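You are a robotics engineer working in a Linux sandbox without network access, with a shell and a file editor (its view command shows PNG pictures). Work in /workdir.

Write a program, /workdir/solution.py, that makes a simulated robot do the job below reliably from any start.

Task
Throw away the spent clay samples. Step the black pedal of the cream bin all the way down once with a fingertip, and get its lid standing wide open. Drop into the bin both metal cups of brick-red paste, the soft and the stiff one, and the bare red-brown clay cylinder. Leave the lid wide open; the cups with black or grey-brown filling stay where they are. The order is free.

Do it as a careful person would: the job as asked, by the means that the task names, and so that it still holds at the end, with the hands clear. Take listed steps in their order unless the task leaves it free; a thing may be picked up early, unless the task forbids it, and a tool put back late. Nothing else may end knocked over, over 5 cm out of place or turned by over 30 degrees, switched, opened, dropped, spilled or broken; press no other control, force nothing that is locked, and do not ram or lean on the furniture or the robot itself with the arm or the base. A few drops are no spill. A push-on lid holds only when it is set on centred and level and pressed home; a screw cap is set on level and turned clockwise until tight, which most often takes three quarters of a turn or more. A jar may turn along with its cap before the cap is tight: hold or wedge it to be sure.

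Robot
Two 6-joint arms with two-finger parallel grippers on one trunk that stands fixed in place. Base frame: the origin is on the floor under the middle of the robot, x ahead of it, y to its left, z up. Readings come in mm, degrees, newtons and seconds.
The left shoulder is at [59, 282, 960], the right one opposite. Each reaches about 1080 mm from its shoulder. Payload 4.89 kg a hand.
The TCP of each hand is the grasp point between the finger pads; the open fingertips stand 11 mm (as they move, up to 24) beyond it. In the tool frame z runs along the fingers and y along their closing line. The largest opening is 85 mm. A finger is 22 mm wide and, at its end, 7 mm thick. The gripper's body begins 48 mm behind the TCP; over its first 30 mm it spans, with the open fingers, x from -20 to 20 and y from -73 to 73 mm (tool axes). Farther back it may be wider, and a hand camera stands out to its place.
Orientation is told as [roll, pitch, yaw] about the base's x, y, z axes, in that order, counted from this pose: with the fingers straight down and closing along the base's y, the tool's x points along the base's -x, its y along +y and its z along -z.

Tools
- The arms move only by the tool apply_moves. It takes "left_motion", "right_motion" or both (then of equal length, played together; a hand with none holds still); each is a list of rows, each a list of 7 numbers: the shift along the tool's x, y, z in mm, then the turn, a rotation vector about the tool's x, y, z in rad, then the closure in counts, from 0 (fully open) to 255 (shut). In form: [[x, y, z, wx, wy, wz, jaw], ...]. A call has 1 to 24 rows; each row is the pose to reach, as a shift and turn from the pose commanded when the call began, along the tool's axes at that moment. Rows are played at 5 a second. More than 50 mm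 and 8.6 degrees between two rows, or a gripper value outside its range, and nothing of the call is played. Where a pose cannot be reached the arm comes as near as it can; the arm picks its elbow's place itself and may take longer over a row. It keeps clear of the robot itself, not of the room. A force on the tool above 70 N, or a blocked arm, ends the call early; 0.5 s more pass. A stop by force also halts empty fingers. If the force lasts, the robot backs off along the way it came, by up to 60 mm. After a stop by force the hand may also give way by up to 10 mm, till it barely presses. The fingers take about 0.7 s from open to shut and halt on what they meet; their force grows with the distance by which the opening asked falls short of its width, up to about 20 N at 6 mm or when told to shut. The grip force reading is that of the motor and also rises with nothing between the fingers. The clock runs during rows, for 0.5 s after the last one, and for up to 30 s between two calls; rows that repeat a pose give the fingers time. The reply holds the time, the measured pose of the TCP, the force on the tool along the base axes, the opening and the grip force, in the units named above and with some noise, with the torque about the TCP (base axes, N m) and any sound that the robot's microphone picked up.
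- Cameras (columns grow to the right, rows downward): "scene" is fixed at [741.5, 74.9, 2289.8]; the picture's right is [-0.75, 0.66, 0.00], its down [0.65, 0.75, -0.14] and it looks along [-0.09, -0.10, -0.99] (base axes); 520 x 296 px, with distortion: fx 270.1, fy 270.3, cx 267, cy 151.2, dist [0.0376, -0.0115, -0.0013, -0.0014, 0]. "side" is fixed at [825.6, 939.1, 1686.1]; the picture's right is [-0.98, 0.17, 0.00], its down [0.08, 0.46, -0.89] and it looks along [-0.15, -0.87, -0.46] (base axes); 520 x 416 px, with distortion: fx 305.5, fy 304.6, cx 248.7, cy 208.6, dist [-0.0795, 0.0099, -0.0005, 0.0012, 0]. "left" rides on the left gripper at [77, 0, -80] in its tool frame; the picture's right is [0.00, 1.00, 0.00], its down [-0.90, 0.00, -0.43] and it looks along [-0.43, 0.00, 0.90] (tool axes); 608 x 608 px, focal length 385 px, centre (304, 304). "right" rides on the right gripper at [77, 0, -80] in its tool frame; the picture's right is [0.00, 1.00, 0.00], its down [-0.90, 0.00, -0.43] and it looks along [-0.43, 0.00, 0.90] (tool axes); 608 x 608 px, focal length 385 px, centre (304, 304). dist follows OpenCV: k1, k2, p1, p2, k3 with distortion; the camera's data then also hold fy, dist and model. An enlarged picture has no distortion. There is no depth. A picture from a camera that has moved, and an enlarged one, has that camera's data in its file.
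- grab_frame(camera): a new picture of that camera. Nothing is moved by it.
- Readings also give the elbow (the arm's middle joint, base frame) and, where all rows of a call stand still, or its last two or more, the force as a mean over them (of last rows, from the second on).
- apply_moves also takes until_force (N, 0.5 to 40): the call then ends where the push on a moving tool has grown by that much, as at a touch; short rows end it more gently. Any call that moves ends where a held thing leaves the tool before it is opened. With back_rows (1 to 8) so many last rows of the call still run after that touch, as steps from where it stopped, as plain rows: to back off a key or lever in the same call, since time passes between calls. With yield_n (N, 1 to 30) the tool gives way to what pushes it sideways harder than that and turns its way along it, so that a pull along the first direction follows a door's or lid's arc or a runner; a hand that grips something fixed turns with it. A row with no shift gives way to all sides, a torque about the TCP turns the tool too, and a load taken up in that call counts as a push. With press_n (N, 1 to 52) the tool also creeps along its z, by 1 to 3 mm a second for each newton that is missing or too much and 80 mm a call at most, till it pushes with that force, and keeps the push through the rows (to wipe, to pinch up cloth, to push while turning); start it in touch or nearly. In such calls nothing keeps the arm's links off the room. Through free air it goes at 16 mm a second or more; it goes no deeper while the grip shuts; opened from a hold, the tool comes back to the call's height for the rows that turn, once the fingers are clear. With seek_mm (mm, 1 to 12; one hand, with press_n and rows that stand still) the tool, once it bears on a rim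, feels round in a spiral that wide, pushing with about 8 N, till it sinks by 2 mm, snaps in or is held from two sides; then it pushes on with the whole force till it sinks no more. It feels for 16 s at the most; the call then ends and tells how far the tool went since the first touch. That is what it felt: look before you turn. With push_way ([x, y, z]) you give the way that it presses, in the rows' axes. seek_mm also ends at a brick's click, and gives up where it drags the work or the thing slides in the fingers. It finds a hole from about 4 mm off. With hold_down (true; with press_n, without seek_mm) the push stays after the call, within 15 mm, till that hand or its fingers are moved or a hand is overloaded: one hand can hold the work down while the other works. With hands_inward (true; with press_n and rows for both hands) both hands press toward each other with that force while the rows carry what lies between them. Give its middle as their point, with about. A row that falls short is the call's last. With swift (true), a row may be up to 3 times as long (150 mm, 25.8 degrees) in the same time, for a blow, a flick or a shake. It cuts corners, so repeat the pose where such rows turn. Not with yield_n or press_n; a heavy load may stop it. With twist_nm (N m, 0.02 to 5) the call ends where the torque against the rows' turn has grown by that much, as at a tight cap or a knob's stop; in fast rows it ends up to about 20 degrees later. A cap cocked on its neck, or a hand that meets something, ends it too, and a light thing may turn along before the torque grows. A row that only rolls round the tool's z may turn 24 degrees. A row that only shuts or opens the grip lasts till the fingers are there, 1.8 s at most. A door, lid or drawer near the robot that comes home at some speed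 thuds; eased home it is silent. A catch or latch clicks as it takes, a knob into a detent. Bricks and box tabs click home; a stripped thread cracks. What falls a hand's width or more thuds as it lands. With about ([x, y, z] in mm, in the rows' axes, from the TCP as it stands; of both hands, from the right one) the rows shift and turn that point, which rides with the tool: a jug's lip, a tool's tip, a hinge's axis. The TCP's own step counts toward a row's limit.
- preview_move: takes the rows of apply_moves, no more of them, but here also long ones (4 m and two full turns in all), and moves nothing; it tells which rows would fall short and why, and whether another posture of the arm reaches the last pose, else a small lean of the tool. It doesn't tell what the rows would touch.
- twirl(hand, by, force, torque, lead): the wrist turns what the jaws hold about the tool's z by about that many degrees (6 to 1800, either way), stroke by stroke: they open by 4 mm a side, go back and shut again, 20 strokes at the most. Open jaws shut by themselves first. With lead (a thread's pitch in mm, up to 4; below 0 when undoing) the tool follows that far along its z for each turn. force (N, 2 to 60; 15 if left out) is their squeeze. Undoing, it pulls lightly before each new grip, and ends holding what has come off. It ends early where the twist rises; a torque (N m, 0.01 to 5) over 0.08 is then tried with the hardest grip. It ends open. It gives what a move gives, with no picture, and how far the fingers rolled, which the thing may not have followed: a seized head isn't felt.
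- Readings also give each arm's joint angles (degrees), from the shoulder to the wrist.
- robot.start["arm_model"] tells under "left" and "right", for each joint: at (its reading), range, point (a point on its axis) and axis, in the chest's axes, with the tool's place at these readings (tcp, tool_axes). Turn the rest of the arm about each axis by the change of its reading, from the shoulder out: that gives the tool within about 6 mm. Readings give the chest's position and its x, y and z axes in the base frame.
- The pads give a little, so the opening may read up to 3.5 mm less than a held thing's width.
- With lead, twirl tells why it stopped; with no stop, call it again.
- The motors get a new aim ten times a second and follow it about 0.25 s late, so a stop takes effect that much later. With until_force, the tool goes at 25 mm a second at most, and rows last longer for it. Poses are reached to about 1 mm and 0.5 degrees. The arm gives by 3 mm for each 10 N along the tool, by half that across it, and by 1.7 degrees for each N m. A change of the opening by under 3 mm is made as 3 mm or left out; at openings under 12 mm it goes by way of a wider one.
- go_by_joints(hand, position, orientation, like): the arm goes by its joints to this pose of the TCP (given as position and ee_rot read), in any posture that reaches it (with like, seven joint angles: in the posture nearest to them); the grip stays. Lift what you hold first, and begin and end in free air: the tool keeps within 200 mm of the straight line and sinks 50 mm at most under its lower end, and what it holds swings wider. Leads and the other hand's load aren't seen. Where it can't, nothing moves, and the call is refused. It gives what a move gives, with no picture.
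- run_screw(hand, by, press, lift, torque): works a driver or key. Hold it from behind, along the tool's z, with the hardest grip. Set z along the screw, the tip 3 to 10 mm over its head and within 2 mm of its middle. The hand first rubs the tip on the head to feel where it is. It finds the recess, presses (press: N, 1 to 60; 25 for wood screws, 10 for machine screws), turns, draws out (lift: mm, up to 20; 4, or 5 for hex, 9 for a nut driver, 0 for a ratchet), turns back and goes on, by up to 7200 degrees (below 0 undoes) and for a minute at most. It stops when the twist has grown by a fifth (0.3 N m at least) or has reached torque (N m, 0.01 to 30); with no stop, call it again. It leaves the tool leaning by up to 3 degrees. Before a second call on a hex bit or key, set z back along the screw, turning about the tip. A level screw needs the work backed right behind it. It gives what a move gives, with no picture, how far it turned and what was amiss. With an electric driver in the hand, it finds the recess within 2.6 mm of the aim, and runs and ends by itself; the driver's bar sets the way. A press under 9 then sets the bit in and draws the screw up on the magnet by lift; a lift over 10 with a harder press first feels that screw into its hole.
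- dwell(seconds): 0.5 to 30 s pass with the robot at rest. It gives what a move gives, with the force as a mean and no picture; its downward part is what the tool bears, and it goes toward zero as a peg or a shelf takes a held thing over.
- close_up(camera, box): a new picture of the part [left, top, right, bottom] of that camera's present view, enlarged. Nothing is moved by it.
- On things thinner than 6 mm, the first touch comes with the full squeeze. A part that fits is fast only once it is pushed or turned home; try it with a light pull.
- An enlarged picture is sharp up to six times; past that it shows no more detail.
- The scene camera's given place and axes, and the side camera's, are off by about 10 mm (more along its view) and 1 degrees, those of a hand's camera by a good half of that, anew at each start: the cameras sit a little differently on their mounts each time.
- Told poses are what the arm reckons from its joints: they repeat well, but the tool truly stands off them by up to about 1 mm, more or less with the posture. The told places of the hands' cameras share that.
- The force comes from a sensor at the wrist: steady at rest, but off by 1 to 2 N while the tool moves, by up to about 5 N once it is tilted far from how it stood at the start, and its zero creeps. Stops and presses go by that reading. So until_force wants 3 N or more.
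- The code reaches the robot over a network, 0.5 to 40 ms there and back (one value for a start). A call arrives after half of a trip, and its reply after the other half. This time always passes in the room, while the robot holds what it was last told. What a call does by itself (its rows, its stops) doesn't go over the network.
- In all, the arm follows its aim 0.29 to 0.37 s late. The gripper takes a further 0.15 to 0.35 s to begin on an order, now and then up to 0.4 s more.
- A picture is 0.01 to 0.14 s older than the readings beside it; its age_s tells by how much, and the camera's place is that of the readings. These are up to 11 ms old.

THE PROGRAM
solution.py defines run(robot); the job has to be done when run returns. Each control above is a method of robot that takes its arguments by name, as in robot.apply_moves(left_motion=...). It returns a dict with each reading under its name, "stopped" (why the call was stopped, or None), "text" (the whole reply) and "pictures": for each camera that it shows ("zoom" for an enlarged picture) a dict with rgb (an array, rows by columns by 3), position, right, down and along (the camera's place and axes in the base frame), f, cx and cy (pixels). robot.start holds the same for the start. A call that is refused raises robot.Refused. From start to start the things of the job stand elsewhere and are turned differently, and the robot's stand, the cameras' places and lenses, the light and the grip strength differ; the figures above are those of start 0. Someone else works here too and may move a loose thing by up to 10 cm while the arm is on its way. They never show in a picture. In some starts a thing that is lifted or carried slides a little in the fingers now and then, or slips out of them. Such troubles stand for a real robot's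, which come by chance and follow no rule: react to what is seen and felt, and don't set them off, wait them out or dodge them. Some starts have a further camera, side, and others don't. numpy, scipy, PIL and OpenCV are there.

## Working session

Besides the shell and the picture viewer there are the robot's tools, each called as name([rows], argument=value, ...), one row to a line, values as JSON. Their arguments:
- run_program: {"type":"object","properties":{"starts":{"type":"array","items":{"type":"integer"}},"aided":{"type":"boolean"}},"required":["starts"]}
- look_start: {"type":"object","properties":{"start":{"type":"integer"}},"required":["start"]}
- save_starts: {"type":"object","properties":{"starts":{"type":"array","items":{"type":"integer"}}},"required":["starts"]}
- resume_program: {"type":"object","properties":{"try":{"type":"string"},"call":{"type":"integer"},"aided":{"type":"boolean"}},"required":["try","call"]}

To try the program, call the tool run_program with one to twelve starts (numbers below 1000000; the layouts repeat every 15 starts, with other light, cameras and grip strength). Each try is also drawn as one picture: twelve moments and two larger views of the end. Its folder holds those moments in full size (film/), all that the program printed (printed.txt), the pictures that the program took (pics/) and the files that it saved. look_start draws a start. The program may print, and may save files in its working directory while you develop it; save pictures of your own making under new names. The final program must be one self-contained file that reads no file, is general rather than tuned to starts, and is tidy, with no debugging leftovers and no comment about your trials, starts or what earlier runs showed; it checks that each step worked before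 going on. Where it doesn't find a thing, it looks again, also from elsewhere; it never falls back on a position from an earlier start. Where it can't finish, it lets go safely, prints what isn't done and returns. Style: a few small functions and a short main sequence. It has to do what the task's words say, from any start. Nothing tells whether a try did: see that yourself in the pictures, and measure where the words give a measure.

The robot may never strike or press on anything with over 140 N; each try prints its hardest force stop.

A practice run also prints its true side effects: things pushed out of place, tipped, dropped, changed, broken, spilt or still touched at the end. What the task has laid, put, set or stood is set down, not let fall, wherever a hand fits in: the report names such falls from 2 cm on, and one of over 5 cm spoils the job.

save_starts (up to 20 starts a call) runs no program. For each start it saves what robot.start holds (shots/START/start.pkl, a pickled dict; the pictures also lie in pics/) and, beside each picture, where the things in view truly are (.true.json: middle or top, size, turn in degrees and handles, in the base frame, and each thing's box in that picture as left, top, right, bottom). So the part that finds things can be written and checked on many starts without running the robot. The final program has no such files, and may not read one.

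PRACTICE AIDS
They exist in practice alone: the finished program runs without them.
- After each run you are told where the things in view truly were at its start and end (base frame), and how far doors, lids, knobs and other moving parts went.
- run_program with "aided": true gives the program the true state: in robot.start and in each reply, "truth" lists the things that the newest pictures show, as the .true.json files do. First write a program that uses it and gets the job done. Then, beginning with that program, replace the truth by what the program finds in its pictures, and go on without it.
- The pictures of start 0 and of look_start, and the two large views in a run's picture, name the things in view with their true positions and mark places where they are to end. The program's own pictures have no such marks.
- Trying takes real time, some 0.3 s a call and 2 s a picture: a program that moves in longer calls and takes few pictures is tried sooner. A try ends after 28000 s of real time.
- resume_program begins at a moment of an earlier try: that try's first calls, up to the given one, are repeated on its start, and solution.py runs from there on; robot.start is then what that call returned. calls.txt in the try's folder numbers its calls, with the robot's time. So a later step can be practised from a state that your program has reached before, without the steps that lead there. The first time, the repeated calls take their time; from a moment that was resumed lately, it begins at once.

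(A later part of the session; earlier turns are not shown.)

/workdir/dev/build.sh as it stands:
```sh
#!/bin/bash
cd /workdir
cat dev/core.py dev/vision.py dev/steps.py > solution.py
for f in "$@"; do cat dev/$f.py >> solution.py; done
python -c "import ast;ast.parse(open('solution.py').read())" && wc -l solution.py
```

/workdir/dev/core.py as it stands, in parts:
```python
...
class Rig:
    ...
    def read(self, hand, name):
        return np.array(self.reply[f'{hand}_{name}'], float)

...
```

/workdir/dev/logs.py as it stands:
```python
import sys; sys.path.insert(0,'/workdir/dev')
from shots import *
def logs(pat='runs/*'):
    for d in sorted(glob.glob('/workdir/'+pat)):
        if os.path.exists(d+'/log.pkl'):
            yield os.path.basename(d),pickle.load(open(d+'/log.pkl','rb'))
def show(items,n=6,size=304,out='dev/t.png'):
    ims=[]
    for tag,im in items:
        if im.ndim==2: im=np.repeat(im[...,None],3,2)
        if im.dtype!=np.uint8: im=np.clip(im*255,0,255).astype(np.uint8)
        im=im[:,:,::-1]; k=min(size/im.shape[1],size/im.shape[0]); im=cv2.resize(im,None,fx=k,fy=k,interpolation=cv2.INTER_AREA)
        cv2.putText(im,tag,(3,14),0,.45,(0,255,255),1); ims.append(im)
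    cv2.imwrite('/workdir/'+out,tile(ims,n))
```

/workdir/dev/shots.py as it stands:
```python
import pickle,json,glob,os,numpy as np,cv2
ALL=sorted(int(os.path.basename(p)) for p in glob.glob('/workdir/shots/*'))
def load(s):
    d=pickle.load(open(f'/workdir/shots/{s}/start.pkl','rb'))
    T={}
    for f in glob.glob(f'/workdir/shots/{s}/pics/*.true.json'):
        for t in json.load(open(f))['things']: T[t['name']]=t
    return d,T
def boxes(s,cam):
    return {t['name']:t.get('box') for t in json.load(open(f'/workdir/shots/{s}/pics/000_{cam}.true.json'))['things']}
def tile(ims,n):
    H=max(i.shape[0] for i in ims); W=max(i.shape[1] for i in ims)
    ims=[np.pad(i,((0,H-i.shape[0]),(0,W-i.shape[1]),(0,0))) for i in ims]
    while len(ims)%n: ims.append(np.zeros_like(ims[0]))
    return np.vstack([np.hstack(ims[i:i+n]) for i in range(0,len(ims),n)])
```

run_program(starts=[227,242,257,234,249,243,225,229])

```text
start 227: the program ran to its end; ended at 244 s after 115 calls; force stops 0; side effects: none; picture: runs/022_start227/film.png
truly, at the start (base frame, mm): pedal middle [875.0, -177.0, 909.0], turned to -0.0 degrees (shut 0.0, open 6.0); pedal bin lid middle [840.0, -32.0, 1233.0], turned to -0.0 degrees (shut 0.0, open 94.0); stiff paste cup middle [778.0, 270.0, 895.0], turned -48.0 degrees; pedal bin middle [840.0, -31.0, 1042.0], turned 13.0 degrees; stiff clay core middle [829.0, 513.0, 908.0], turned 46.0 degrees; soft paste cup middle [1047.0, 240.0, 899.0], turned 165.0 degrees
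truly, at the end (base frame, mm): pedal middle [873.0, -178.0, 909.0], turned to -0.0 degrees (shut 0.0, open 6.0); pedal bin lid middle [804.0, 112.0, 1344.0], turned to 94.0 degrees (shut 0.0, open 94.0); stiff paste cup middle [800.0, -78.0, 926.0], turned -123.0 degrees; pedal bin middle [838.0, -32.0, 1042.0], turned 13.0 degrees; stiff clay core middle [800.0, 25.0, 913.0], turned 32.0 degrees; soft paste cup middle [866.0, -106.0, 926.0], turned -61.0 degrees
truly, parts that move: pedal turns from 0 (shut) to 6 (open) degrees: -0 at the start, -0 to 6.5 on the way, -0 at the end; pedal bin lid turns from 0 (shut) to 94 (open) degrees: -0 at the start, -0 to 94 on the way, 94 at the end; sealant penetrometer power switch turns from -7 (shut) to 7 (open) degrees: 7 at the start, 7 to 7 on the way, 7 at the end; sealant penetrometer zero button slides from 0 (shut) to 4 (open) mm: -0 at the start, -0 to -0 on the way, -0 at the end; sealant penetrometer start button slides from 0 (shut) to 4 (open) mm: -0 at the start, -0 to -0 on the way, -0 at the end; sealant penetrometer cone slides from 0 (shut) to 35 (open) mm: 0 at the start, 0 to 0 on the way, 0 at the end; bath cabinet left drawer slides from 0 (shut) to 360 (open) mm: 0 at the start, 0 to 0 on the way, 0 at the end; bath cabinet right drawer slides from 0 (shut) to 360 (open) mm: 0 at the start, 0 to 0 on the way, 0 at the end
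The samples are in the bin and its lid stands wide open.

start 242: the program ran to its end; ended at 234 s after 111 calls; force stops 0; side effects: none; picture: runs/022_start242/film.png
truly, at the start (base frame, mm): pedal middle [875.0, -177.0, 909.0], turned to -0.0 degrees (shut 0.0, open 6.0); pedal bin lid middle [840.0, -32.0, 1233.0], turned to -0.0 degrees (shut 0.0, open 94.0); stiff paste cup middle [778.0, 270.0, 895.0], turned -48.0 degrees; pedal bin middle [840.0, -31.0, 1042.0], turned 13.0 degrees; stiff clay core middle [829.0, 513.0, 908.0], turned 46.0 degrees; soft paste cup middle [1047.0, 240.0, 899.0], turned 165.0 degrees
truly, at the end (base frame, mm): pedal middle [874.0, -177.0, 909.0], turned to -0.0 degrees (shut 0.0, open 6.0); pedal bin lid middle [805.0, 113.0, 1344.0], turned to 94.0 degrees (shut 0.0, open 94.0); stiff paste cup middle [849.0, -88.0, 919.0], turned -60.0 degrees; pedal bin middle [839.0, -31.0, 1042.0], turned 13.0 degrees; stiff clay core middle [876.0, 13.0, 913.0], turned 149.0 degrees; soft paste cup middle [793.0, -39.0, 926.0], turned -49.0 degrees
truly, parts that move: pedal turns from 0 (shut) to 6 (open) degrees: -0 at the start, -0 to 6.5 on the way, -0 at the end; pedal bin lid turns from 0 (shut) to 94 (open) degrees: -0 at the start, -0 to 94 on the way, 94 at the end; sealant penetrometer power switch turns from -7 (shut) to 7 (open) degrees: 7 at the start, 7 to 7 on the way, 7 at the end; sealant penetrometer zero button slides from 0 (shut) to 4 (open) mm: -0 at the start, -0 to -0 on the way, -0 at the end; sealant penetrometer start button slides from 0 (shut) to 4 (open) mm: -0 at the start, -0 to -0 on the way, -0 at the end; sealant penetrometer cone slides from 0 (shut) to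 35 (open) mm: 0 at the start, 0 to 0 on the way, 0 at the end; bath cabinet left drawer slides from 0 (shut) to 360 (open) mm: 0 at the start, 0 to 0 on the way, 0 at the end; bath cabinet right drawer slides from 0 (shut) to 360 (open) mm: 0 at the start, 0 to 0 on the way, 0 at the end
The samples are in the bin and its lid stands wide open.

start 257: the program ran to its end; ended at 249 s after 111 calls; force stops 0; side effects: none; picture: runs/022_start257/film.png
truly, at the start (base frame, mm): pedal middle [875.0, -177.0, 909.0], turned to -0.0 degrees (shut 0.0, open 6.0); pedal bin lid middle [840.0, -32.0, 1233.0], turned to -0.0 degrees (shut 0.0, open 94.0); stiff paste cup middle [778.0, 270.0, 895.0], turned -48.0 degrees; pedal bin middle [840.0, -31.0, 1042.0], turned 13.0 degrees; stiff clay core middle [829.0, 513.0, 908.0], turned 46.0 degrees; soft paste cup middle [1047.0, 240.0, 899.0], turned 165.0 degrees
truly, at the end (base frame, mm): pedal middle [875.0, -177.0, 909.0], turned to -0.0 degrees (shut 0.0, open 6.0); pedal bin lid middle [806.0, 113.0, 1344.0], turned to 94.0 degrees (shut 0.0, open 94.0); stiff paste cup middle [874.0, -95.0, 919.0], turned -57.0 degrees; pedal bin middle [840.0, -31.0, 1042.0], turned 13.0 degrees; stiff clay core middle [870.0, -33.0, 913.0], turned -85.0 degrees; soft paste cup middle [793.0, -63.0, 919.0], turned 116.0 degrees
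truly, parts that move: pedal turns from 0 (shut) to 6 (open) degrees: -0 at the start, -0 to 6.5 on the way, -0 at the end; pedal bin lid turns from 0 (shut) to 94 (open) degrees: -0 at the start, -0 to 94 on the way, 94 at the end; sealant penetrometer power switch turns from -7 (shut) to 7 (open) degrees: 7 at the start, 7 to 7 on the way, 7 at the end; sealant penetrometer zero button slides from 0 (shut) to 4 (open) mm: -0 at the start, -0 to -0 on the way, -0 at the end; sealant penetrometer start button slides from 0 (shut) to 4 (open) mm: -0 at the start, -0 to -0 on the way, -0 at the end; sealant penetrometer cone slides from 0 (shut) to 35 (open) mm: 0 at the start, 0 to 0 on the way, 0 at the end; bath cabinet left drawer slides from 0 (shut) to 360 (open) mm: 0 at the start, 0 to 0 on the way, 0 at the end; bath cabinet right drawer slides from 0 (shut) to 360 (open) mm: 0 at the start, 0 to 0 on the way, 0 at the end
The samples are in the bin and its lid stands wide open.

start 234: the program ran to its end; ended at 273 s after 130 calls; force stops 0; side effects: none; picture: runs/022_start234/film.png
truly, at the start (base frame, mm): pedal middle [744.0, -304.0, 909.0], turned to -0.0 degrees (shut 0.0, open 6.0); pedal bin lid middle [740.0, -155.0, 1233.0], turned to -0.0 degrees (shut 0.0, open 94.0); stiff paste cup middle [654.0, 35.0, 895.0], turned 124.0 degrees; pedal bin middle [740.0, -154.0, 1042.0], turned 2.0 degrees; stiff clay core middle [623.0, 127.0, 908.0], turned 141.0 degrees; soft paste cup middle [926.0, 86.0, 899.0], turned 176.0 degrees
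truly, at the end (base frame, mm): pedal middle [744.0, -304.0, 909.0], turned to -0.0 degrees (shut 0.0, open 6.0); pedal bin lid middle [736.0, -6.0, 1344.0], turned to 94.0 degrees (shut 0.0, open 94.0); stiff paste cup middle [760.0, -156.0, 919.0], turned 140.0 degrees; pedal bin middle [740.0, -154.0, 1042.0], turned 2.0 degrees; soft paste cup middle [785.0, -216.0, 926.0], turned -62.0 degrees
truly, parts that move: pedal turns from 0 (shut) to 6 (open) degrees: -0 at the start, -0 to 6.5 on the way, -0 at the end; pedal bin lid turns from 0 (shut) to 94 (open) degrees: -0 at the start, -0 to 94 on the way, 94 at the end; sealant penetrometer power switch turns from -7 (shut) to 7 (open) degrees: 7 at the start, 7 to 7 on the way, 7 at the end; sealant penetrometer zero button slides from 0 (shut) to 4 (open) mm: -0 at the start, -0 to -0 on the way, -0 at the end; sealant penetrometer cone slides from 0 (shut) to 35 (open) mm: 0 at the start, 0 to 0 on the way, 0 at the end; bath cabinet left drawer slides from 0 (shut) to 360 (open) mm: 0 at the start, 0 to 0 on the way, 0 at the end; sealant penetrometer start button slides from 0 (shut) to 4 (open) mm: -0 at the start, -0 to -0 on the way, -0 at the end; bath cabinet right drawer slides from 0 (shut) to 360 (open) mm: 0 at the start, 0 to 0 on the way, 0 at the end
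Trouble: stopped in row 7 (left hand): the held thing left the tool; the commanded pose is now the measured one
The samples are in the bin and its lid stands wide open.

start 249: the program ran to its end; ended at 239 s after 117 calls; force stops 0; side effects: none; picture: runs/022_start249/film.png
truly, at the start (base frame, mm): pedal middle [744.0, -304.0, 909.0], turned to -0.0 degrees (shut 0.0, open 6.0); pedal bin lid middle [740.0, -155.0, 1233.0], turned to -0.0 degrees (shut 0.0, open 94.0); stiff paste cup middle [654.0, 35.0, 895.0], turned 124.0 degrees; pedal bin middle [740.0, -154.0, 1042.0], turned 2.0 degrees; stiff clay core middle [623.0, 127.0, 908.0], turned 141.0 degrees; soft paste cup middle [926.0, 86.0, 899.0], turned 176.0 degrees
truly, at the end (base frame, mm): pedal middle [745.0, -303.0, 909.0], turned to -0.0 degrees (shut 0.0, open 6.0); pedal bin lid middle [737.0, -5.0, 1344.0], turned to 94.0 degrees (shut 0.0, open 94.0); stiff paste cup middle [819.0, -133.0, 926.0], turned 110.0 degrees; pedal bin middle [741.0, -153.0, 1042.0], turned 2.0 degrees; stiff clay core middle [685.0, -172.0, 932.0], turned 171.0 degrees; soft paste cup middle [761.0, -86.0, 926.0], turned -69.0 degrees
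truly, parts that move: pedal turns from 0 (shut) to 6 (open) degrees: -0 at the start, -0 to 6.5 on the way, -0 at the end; pedal bin lid turns from 0 (shut) to 94 (open) degrees: -0 at the start, -0 to 94 on the way, 94 at the end; sealant penetrometer power switch turns from -7 (shut) to 7 (open) degrees: 7 at the start, 7 to 7 on the way, 7 at the end; sealant penetrometer zero button slides from 0 (shut) to 4 (open) mm: -0 at the start, -0 to -0 on the way, -0 at the end; sealant penetrometer cone slides from 0 (shut) to 35 (open) mm: 0 at the start, 0 to 0 on the way, 0 at the end; bath cabinet left drawer slides from 0 (shut) to 360 (open) mm: 0 at the start, 0 to 0 on the way, 0 at the end; sealant penetrometer start button slides from 0 (shut) to 4 (open) mm: -0 at the start, -0 to -0 on the way, -0 at the end; bath cabinet right drawer slides from 0 (shut) to 360 (open) mm: 0 at the start, 0 to 0 on the way, 0 at the end
The samples are in the bin and its lid stands wide open.

start 243: the program ran to its end; ended at 220 s after 110 calls; force stops 0; side effects: none; picture: runs/022_start243/film.png
truly, at the start (base frame, mm): pedal middle [546.0, 201.0, 909.0], turned to -0.0 degrees (shut 0.0, open 6.0); pedal bin lid middle [643.0, 314.0, 1233.0], turned to -0.0 degrees (shut 0.0, open 94.0); stiff paste cup middle [269.0, 695.0, 895.0], turned -64.0 degrees; pedal bin middle [644.0, 315.0, 1042.0], turned -41.0 degrees; stiff clay core middle [398.0, 735.0, 908.0], turned -74.0 degrees; soft paste cup middle [543.0, 765.0, 899.0], turned 78.0 degrees
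truly, at the end (base frame, mm): pedal middle [547.0, 201.0, 909.0], turned to -0.0 degrees (shut 0.0, open 6.0); pedal bin lid middle [741.0, 427.0, 1344.0], turned to 94.0 degrees (shut 0.0, open 94.0); stiff paste cup middle [724.0, 334.0, 919.0], turned -114.0 degrees; pedal bin middle [645.0, 315.0, 1042.0], turned -41.0 degrees; soft paste cup middle [654.0, 312.0, 919.0], turned 52.0 degrees; sealant penetrometer head middle [831.0, 687.0, 1334.0], slid to 0.0 (shut 0.0, open 88.0); sealant penetrometer cone middle [817.0, 668.0, 1181.0], slid to 0.0 (shut 0.0, open 35.0)
truly, parts that move: pedal turns from 0 (shut) to 6 (open) degrees: -0 at the start, -0 to 6.5 on the way, -0 at the end; pedal bin lid turns from 0 (shut) to 94 (open) degrees: -0 at the start, -0 to 94 on the way, 94 at the end; sealant penetrometer head slides from 0 (shut) to 88 (open) mm: 0 at the start, 0 to 0 on the way, 0 at the end; sealant penetrometer cone slides from 0 (shut) to 35 (open) mm: 0 at the start, 0 to 0 on the way, 0 at the end; sealant penetrometer start button slides from 0 (shut) to 4 (open) mm: -0 at the start, -0 to -0 on the way, -0 at the end; sealant penetrometer power switch turns from -7 (shut) to 7 (open) degrees: 7 at the start, 7 to 7 on the way, 7 at the end; sealant penetrometer zero button slides from 0 (shut) to 4 (open) mm: -0 at the start, -0 to -0 on the way, -0 at the end; bath cabinet left drawer slides from 0 (shut) to 360 (open) mm: 0 at the start, 0 to 0 on the way, 0 at the end
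The samples are in the bin and its lid stands wide open.

start 225: the program ran to its end; ended at 221 s after 105 calls; force stops 0; side effects: none; picture: runs/022_start225/film.png
truly, at the start (base frame, mm): pedal middle [580.0, -250.0, 909.0], turned to -0.0 degrees (shut 0.0, open 6.0); pedal bin lid middle [729.0, -250.0, 1233.0], turned to -0.0 degrees (shut 0.0, open 94.0); stiff paste cup middle [715.0, -37.0, 895.0], turned 158.0 degrees; pedal bin middle [730.0, -250.0, 1042.0], turned -90.0 degrees; stiff clay core middle [686.0, 435.0, 908.0], turned 116.0 degrees; soft paste cup middle [897.0, 109.0, 899.0], turned -72.0 degrees
truly, at the end (base frame, mm): pedal middle [580.0, -250.0, 909.0], turned to -0.0 degrees (shut 0.0, open 6.0); pedal bin lid middle [878.0, -250.0, 1344.0], turned to 94.0 degrees (shut 0.0, open 94.0); stiff paste cup middle [792.0, -308.0, 919.0], turned 162.0 degrees; pedal bin middle [730.0, -250.0, 1042.0], turned -90.0 degrees; stiff clay core middle [684.0, -196.0, 913.0], turned 57.0 degrees; soft paste cup middle [712.0, -322.0, 926.0], turned -64.0 degrees
truly, parts that move: pedal turns from 0 (shut) to 6 (open) degrees: -0 at the start, -0 to 6.5 on the way, -0 at the end; pedal bin lid turns from 0 (shut) to 94 (open) degrees: -0 at the start, -0 to 94 on the way, 94 at the end; sealant penetrometer start button slides from 0 (shut) to 4 (open) mm: -0 at the start, -0 to -0 on the way, -0 at the end; sealant penetrometer power switch turns from -7 (shut) to 7 (open) degrees: 7 at the start, 7 to 7 on the way, 7 at the end; bath cabinet left drawer slides from 0 (shut) to 360 (open) mm: 0 at the start, 0 to 0 on the way, 0 at the end; sealant penetrometer head slides from 0 (shut) to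 88 (open) mm: 0 at the start, 0 to 0 on the way, 0 at the end; sealant penetrometer cone slides from 0 (shut) to 35 (open) mm: 0 at the start, 0 to 0 on the way, 0 at the end; sealant penetrometer clamp knob turns from 0 (shut) to 90 (open) degrees: 0 at the start, 0 to 0 on the way, 0 at the end
The samples are in the bin and its lid stands wide open.

start 229: the program ran to its end; ended at 225 s after 108 calls; force stops 0; side effects: none; picture: runs/022_start229/film.png
truly, at the start (base frame, mm): pedal middle [535.0, -178.0, 909.0], turned to -0.0 degrees (shut 0.0, open 6.0); pedal bin lid middle [683.0, -158.0, 1233.0], turned to -0.0 degrees (shut 0.0, open 94.0); stiff paste cup middle [641.0, 159.0, 895.0], turned 146.0 degrees; pedal bin middle [684.0, -158.0, 1042.0], turned -82.0 degrees; stiff clay core middle [701.0, 464.0, 908.0], turned -68.0 degrees; soft paste cup middle [923.0, 99.0, 899.0], turned -148.0 degrees
truly, at the end (base frame, mm): pedal middle [535.0, -178.0, 909.0], turned to -0.0 degrees (shut 0.0, open 6.0); pedal bin lid middle [830.0, -138.0, 1344.0], turned to 94.0 degrees (shut 0.0, open 94.0); stiff paste cup middle [717.0, -230.0, 919.0], turned 129.0 degrees; pedal bin middle [684.0, -158.0, 1042.0], turned -82.0 degrees; stiff clay core middle [700.0, -163.0, 932.0], turned -99.0 degrees; soft paste cup middle [611.0, -157.0, 926.0], turned -31.0 degrees
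truly, parts that move: pedal turns from 0 (shut) to 6 (open) degrees: -0 at the start, -0 to 6.5 on the way, -0 at the end; pedal bin lid turns from 0 (shut) to 94 (open) degrees: -0 at the start, -0 to 94 on the way, 94 at the end; sealant penetrometer start button slides from 0 (shut) to 4 (open) mm: -0 at the start, -0 to -0 on the way, -0 at the end; sealant penetrometer zero button slides from 0 (shut) to 4 (open) mm: -0 at the start, -0 to -0 on the way, -0 at the end; sealant penetrometer power switch turns from -7 (shut) to 7 (open) degrees: 7 at the start, 7 to 7 on the way, 7 at the end; bath cabinet left drawer slides from 0 (shut) to 360 (open) mm: 0 at the start, 0 to 0 on the way, 0 at the end; sealant penetrometer head slides from 0 (shut) to 88 (open) mm: 0 at the start, 0 to 0 on the way, 0 at the end; sealant penetrometer cone slides from 0 (shut) to 35 (open) mm: 0 at the start, 0 to 0 on the way, 0 at the end
The samples are in the bin and its lid stands wide open.
```

```bash
cd /workdir; python dev/stats.py 'runs/022_*' | cut -c1-220; grep -c "left, 0).*thud\|right, 0).*thud" runs/022_start234/trace.txt; python - <<'EOF'
import sys; sys.path.insert(0,'dev')
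from logs import *
items=[]
for s in (234,243):
    d=f'runs/022_start{s}'
    L=open(d+'/trace.txt').read().split('\n')
    print(s,[l[:60] for l in L if l.startswith('take')])
    import json
    P=sorted(glob.glob(d+'/pics/*_left.png')+glob.glob(d+'/pics/*_right.png'))
    b=np.array(load(s%15)[1]['pedal bin']['centre'][:2])
    over=[p for p in P if np.linalg.norm(np.array(json.load(open(p[:-4]+'.json'))['position'][:2])-b)<210 and json.load(open(p[:-4]+'.json'))['position'][2]>1250 and int(os.path.basename(p)[:3])>45]
    items+=[(f'{s} {os.path.basename(p)}',cv2.imread(p)[:,:,::-1]) for p in over[-3:]]
show(items,3,420)
EOF
```

```text
225 fing 0.93 wall 0.49 ped [0.91, 0.96, 0.91, 0.98] open [21] F ('12.6', ('910.8', '13.5')) -S ['core h14 t20 20', 'cup h-26 t20 20', 'cup h-12 t20 20'] drop 18
227 fing 0.9 wall 0.45 ped [0.89, 0.92, 0.79] open [7] F ('10.5', ('911.3', '13.0')) -S ['core h17 t20 20', 'cup h-2 t35 19', 'cup h-1 t20 20'] drop 16
229 fing 0.89 wall 0.51 ped [0.59, 0.96, 0.92, 0.83] open [21] F ('10.3', ('911.2', '12.8')) -S ['cup h-12 t20 20', 'core h16 t20 20', 'cup h-12 t20 20'] drop 20
234 fing 0.9 wall 0.47 ped [0.86, 0.9, 0.71] open [7] F ('10.3', ('911.1', '12.0')) -S ['core h-25 t20 20', 'cup h-2 t30 18', 'core h-80 t20 17', 'cup h-13 t20 20'] drop 16
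242 fing 0.92 wall 0.52 ped [0.89, 0.91, 0.98] open [7] F ('10.6', ('912.0', '10.9')) -S ['cup h-1 t20 20', 'core h17 t20 20', 'cup h-2 t35 19'] drop 16
243 fing 0.95 wall 0.53 ped [0.92, 0.89, 0.88, 0.78] open [20] F ('13.1', ('911.0', '14.5')) -S ['cup h63 t0 19', 'core h53 t20 20', 'cup h45 t20 20'] drop 19
249 fing 0.9 wall 0.49 ped [0.8, 0.91, 0.79] open [7] F ('10.1', ('911.1', '15.6')) -S ['core h-25 t20 20', 'cup h-2 t30 18', 'cup h-13 t20 20'] drop 16
257 fing 0.94 wall 0.53 ped [0.88, 0.89, 0.77] open [6] F ('11.3', ('910.8', '13.9')) -S ['cup h-1 t20 20', 'core h17 t20 20', 'cup h-2 t35 19'] drop 16
6
234 ['take (, left, core, P[623.1 127.7 920. ] h-25 t20) RAISED Tr', 'take (, right, cup, P[649.2  35.2 908. ] h-2 t30) -> None  [', 'take (, left, core, P[605.4 195.2 898. ] h-80 t20) -> None  ', 'take (, left, cup, P[927.6  86.2 908. ] h-13 t20) -> None  [']
243 ['take (, left, cup, P[269.2 693.  908. ] h63 t0) -> None  [0.', 'take (, left, core, P[398.4 734.5 920. ] h53 t20) -> None  [', 'take (, left, cup, P[543.5 765.  908. ] h45 t20) -> None  [0']
```

View /workdir/dev/t.png

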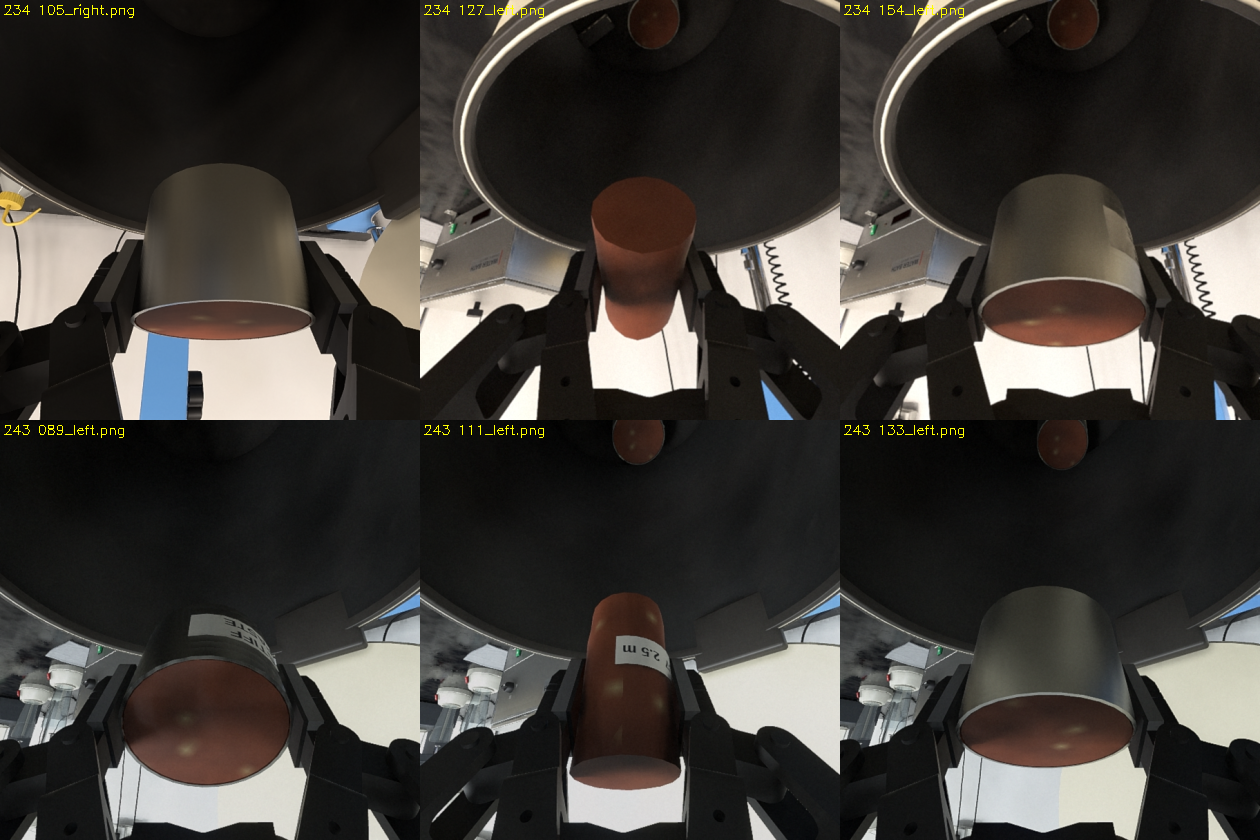

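```bash
cd /workdir; dev/build.sh; awk 'length>120' solution.py | wc -l; python -m pyflakes solution.py 2>&1 | head; grep -n "open(\|print(\|pickle\|truth\|json" solution.py; python - <<'EOF'
import ast,re
src=open('/workdir/solution.py').read(); t=ast.parse(src)
names=[n.name for n in ast.walk(t) if isinstance(n,(ast.FunctionDef,ast.ClassDef))]+[x.id for n in t.body if isinstance(n,ast.Assign) for tg in n.targets for x in ast.walk(tg) if isinstance(x,ast.Name)]
print('unused',[n for n in names if len(re.findall(r'\b'+n+r'\b',src))<2])
print(sorted(((n.end_lineno-n.lineno+1,n.name) for n in ast.walk(t) if isinstance(n,ast.FunctionDef)),reverse=True)[:6])
EOF
sed -n '/^def plan_route/,/^# -* seeing/p' solution.py; sed -n '/^def follow_bin/,/^def step_pedal/p;/^def drop_into_bin/,$p' solution.py
```

```text
819 solution.py
0
python3.13: No module named pyflakes
659:def bin_is_open(rig):
807:            is_open = bin_is_open(rig)
816:            print(f'Trouble: {trouble}')
819:    print(f'Not done: {", ".join(undone)}.' if undone else 'The samples are in the bin and its lid stands wide open.')
unused ['run']
[(30, 'plan_route'), (24, 'arm_balls'), (18, 'run'), (18, 'reach_pedal'), (18, 'close_in'), (17, 'push_lid')]
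def plan_route(rig, hand, goal):
    """The poses of a short clear way to the goal: straight, or by one or two turning points."""
    state = rig.read(hand, 'width'), rig.pose(other_hand(hand))
    ends, dice = np.array([rig.pose(hand), goal]), rig.dice
    tight, places = rig.clearance(hand, ends, *state) - 3, ends[:, :3, 3]

    def clear(first, second, count=25):
        ways = between(first, second, np.linspace(0, 1, count))
        needed = (tight + length(ways[..., None, :3, 3] - places) / 8).min(-1)
        return (rig.clearance(hand, ways, *state) >= np.minimum(needed, ROOMY - 4)).all(0)

    if clear(*ends, 50):
        return [goal]
    for spread, unwound in ((70, 0), (120, 100), (200, 200)):
        turns = shifted(between(*ends, np.clip(dice.uniform(-0.3, 1.3, 400), 0, 1)), dice.normal(0, spread, (400, 3)))
        spots = turns[:, :3, 3]
        turns[:unwound] = tool_pose(spots, heading_of(from_shoulder(hand, spots)), 20)[:unwound]
        out, high = length(spots[:, :2]), spots[:, 2] > places[:, 2].min()
        turns = turns[high & (out > 380) & (out < length(places[:, :2]).max()) & clear(turns, turns, 1)]
        turns = np.concatenate([ends, turns])
        early, late = turns[clear(ends[0], turns)], turns[clear(turns, goal)]
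        first, second = early.repeat(len(late), 0), np.tile(late, (len(early), 1, 1))
        middle = length(first[:, :3, 3] - second[:, :3, 3])
        legs = length(first[:, :3, 3] - places[0]) + length(second[:, :3, 3] - places[1])
        order = np.argsort(legs + middle + 40 * (middle > 0))[:1000]
        for batch in np.split(order, range(100, len(order), 100)):
            for index in batch[clear(first[batch], second[batch])]:
                way = [ends[0], first[index], second[index], goal]
                return [pose for last, pose in zip(way, way[1:]) if not np.array_equal(last, pose)]
    raise Trouble(f'there is no clear way for the {hand} arm')


def plan_look(rig, hand, heading):
    """A pose from which the hand's camera looks at the foot of the bin, about along the heading."""
    swing, steeper, farther = grid(range(-40, 41, 10), (-10, 0, 10, 20), (0.85, 1, 1.15, 1.3))
    target = np.append(rig.room.bin, BENCH + 90) - BIN_RADIUS * level(heading)
    poses = tool_pose(target, heading + swing, 58 + steeper - CAMERA_SLANT)
    poses = shifted(poses, own=-CAMERA - np.outer(330 * farther, CAMERA_AXES[2]))
    return best(rig.clearance(hand, poses) - abs(swing) / 5 - abs(steeper) / 4 - 15 * abs(farther - 1), poses)


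def plan_push(rig, hand, other_pose):
    """Poses of the shut fingertips: just before the raised lid, and where they have tipped it to its stop."""
    height, aside, swing, tilt = grid((125, 150, 180), (-95, -75, -40, 0, 40, 75, 95), range(-90, 91, 15), (65, 80))
    (hinge, axes), front = rig.room.lid_frame(90), level(rig.room.facing)
    spots = hinge + np.outer(height, axes[0]) + np.outer(aside, axes[1])
    upright = shifted(tool_pose(spots, rig.room.facing + 180 + swing, tilt), own=(0, 0, -TIP))
    touch, end = (shifted(upright, np.outer(height / np.tan(np.radians(lid)), front)) for lid in (LID_AJAR, LID_WIDE))
    start = shifted(touch, 45 * front)
    stages = (start, LID_AJAR), (touch, LID_AJAR), (shifted(end, 15 * front), LID_WIDE)
    gap = np.min([rig.clearance(hand, poses, 0, other_pose, lid, touching=True) for poses, lid in stages], 0)
    off = np.hypot(height - BIN_RADIUS, aside)
    awkward = abs(swing) / 30 + abs(tilt - 80) / 20 + (180 - height) / 12 + off / 20 + 50 * (off > 100)
    return best(gap - awkward, start, end)


def over_pedal(room, pose, height):
    """The pose so far above the one that touches the pedal; a high one also keeps off the bin's wall."""
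    return shifted(pose, height * UP + max(0, height - 25) / 2 * level(room.facing))


def plan_step(rig):
    """The hand for the pedal and its pose with the shut fingertips on it, such that the other gets at the lid."""
    swing, tilt = grid(range(-60, 61, 15), (25, 30, 35, 45))
    poses, plans = shifted(tool_pose(rig.room.pedal(), rig.room.facing + 180 + swing, tilt), own=(-11, 0, -TIP)), []
    stroke = np.array([over_pedal(rig.room, poses, height) for height in (90, 0, -30)])
    for hand in SIDE:
        steps = rig.clearance(hand, stroke, 0, touching=True).min(0) - abs(swing) / 15 - abs(tilt - 25) / 5
        for index in np.argsort(-steps)[:4]:
            push = plan_push(rig, other_hand(hand), stroke[-1, index])[0]
            plans.append((min(steps[index], push) + (steps[index] + push) / 10, hand, poses[index]))
    return max(plans, key=lambda plan: plan[0])


def plan_grasp(rig, hand, sample):
    """A pose with the open fingers round the sample; across it, if it lies. After misses, it is another one."""
    toward, lying = heading_of(from_shoulder(hand, sample.spot)), sample.shape.heading
    if lying is None:
        swing, tilt, lean = grid(range(-90, 91, 10), range(-20, 61, 5), [0])
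    else:
        swing, tilt, lean = grid((lying - toward) % 180 - np.array([0, 180]), range(-20, 61, 5), range(-30, 31, 15))
    poses = tool_pose(np.append(sample.spot[:2], BENCH + sample.shape.grip), toward + swing, tilt, lean)
    gap = rig.clearance(hand, between(poses, hover(poses), np.linspace(0, 1, 5))).min(0)
    favoured = (0, 0, 40, -40, 80, -80)[rig.misses % 6]
    return best(gap - abs(tilt - 20) / 15 - abs(swing - favoured) / 25 - abs(lean) / 3, poses)


def plan_drop(rig, hand):
    """A pose that holds a sample just over the bin's mouth."""
    ahead, aside, swing, tilt = grid((-40, -20, 0, 20), range(-40, 41, 20), range(-45, 46, 15), range(15, 76, 10))
    toward, off = heading_of(from_shoulder(hand, rig.room.bin)), np.hypot(ahead, aside)
    spots = np.append(rig.room.bin, RIM + 66) + np.outer(ahead, level(toward)) + np.outer(aside, level(toward + 90))
    poses = tool_pose(spots, toward + swing, tilt)
    awkward = abs(swing) / 30 + abs(tilt - 35) / 10 + off / 10 + 50 * (off > 46)
    return best(rig.clearance(hand, poses) - awkward, poses)


# ---------------------------------------------------------------- seeing
def follow_bin(rig, view):
    """Notes the bin's new place if the view shows that it has been moved. Returns whether it has."""
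    score, centre = fit_wall(view, rig.room.bin)
    moved = score > 0.55 and length(centre - rig.room.bin) > 40
    if moved:
        rig.room.bin = centre
    return moved


def reach_pedal(rig, hand, pose):
    """Brings the shut fingertips over the pedal, looking again on the way. Returns the pose that touches it."""
    room = rig.room
    if follow_bin(rig, rig.view(hand)):
        raise Trouble('the bin has been moved')
    rig.grip(hand, SHUT)
    for height, span in ((90, 120), (25, 8)):
        rig.travel(hand, over_pedal(room, pose, height))
        view, before = rig.view(hand), room.pedal()
        wall, centre = fit_wall(view, room.bin, span)
        notch, facing = fit_pedal(view, centre)
        if wall < 0.35 or notch < 0.55:
            raise Trouble('the pedal is no longer in sight')
        room.bin, room.facing = centre, facing
        if length(room.pedal() - before) > 25:
            raise Trouble('the bin has been moved')
        pose = shifted(pose, room.pedal() - before)
    return pose


def step_pedal(rig, hand, pose):
def drop_into_bin(rig, hand):
    """Carries the sample over the bin, makes sure of the open mouth under it, lets go and listens."""
    for _ in range(2):
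        follow_bin(rig, rig.view(other_hand(hand)))
        rig.travel(hand, plan_drop(rig, hand)[1])
    if not mouth_is_dark(rig.view(hand), rig.room.bin):
        raise Trouble('the bin does not stand open under the hand')
    rig.grip(hand, OPEN)
    del rig.taken_at[hand]
    if 'thud' not in rig.reply['text']:
        raise Trouble('the sample was not heard to land')


def throw_one_away(rig, wanted, mistaken):
    hand, sample = choose_sample(rig, len(wanted), mistaken)
    rig.travel(other_hand(hand), rig.rest(other_hand(hand)))
    kind, pose = close_in(rig, hand, sample, mistaken)
    if kind not in wanted:
        mistaken.append(sample)
        raise Trouble(f'no further {kind} is to be thrown away')
    take(rig, hand, kind, pose)
    drop_into_bin(rig, hand)
    wanted.remove(kind)


# ---------------------------------------------------------------- the job

def put_back(rig, hand):
    """Gives the fingers time to shut, and sets what they still hold down where it was taken."""
    rig.play(hand, np.zeros((8, 6)))
    if rig.read(hand, 'width') > 15:
        rig.travel(hand, hover(rig.taken_at[hand]))
        rig.nudge(hand, rig.taken_at[hand][:3, 3] - 6 * UP - rig.read(hand, 'position'), 25, until_force=4)
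    rig.grip(hand, OPEN)
    del rig.taken_at[hand]


def withdraw(rig):
    """Brings both hands to rest, empty, the higher one first; a low one begins by rising slowly."""
    for hand in sorted(SIDE, key=lambda hand: (hand not in rig.taken_at, -rig.read(hand, 'position')[2])):
        if hand in rig.taken_at:
            put_back(rig, hand)
        if rig.read(hand, 'position')[2] < BENCH + 100:
            rig.nudge(hand, 80 * UP, 25)
        rig.travel(hand, rig.rest(hand))
        rig.grip(hand, OPEN)
    rig.room.samples, rig.room.machines = [], None


def run(robot):
    rig, wanted, mistaken, is_open = Rig(robot), ['cup', 'cup', 'core'], [], False
    for steps_left in range(20, -1, -1):
        try:
            withdraw(rig)
            is_open = bin_is_open(rig)
            if (is_open and not wanted) or not steps_left or rig.misses > 6:
                break
            if is_open:
                throw_one_away(rig, wanted, mistaken)
            else:
                open_bin(rig)
            rig.misses = 0
        except (Trouble, robot.Refused) as trouble:
            print(f'Trouble: {trouble}')
            rig.misses = 0 if rig.taken_at else rig.misses + 1
    undone = ['opening the lid'] * (not is_open) + [f'throwing away a {kind}' for kind in wanted]
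    print(f'Not done: {", ".join(undone)}.' if undone else 'The samples are in the bin and its lid stands wide open.')
```

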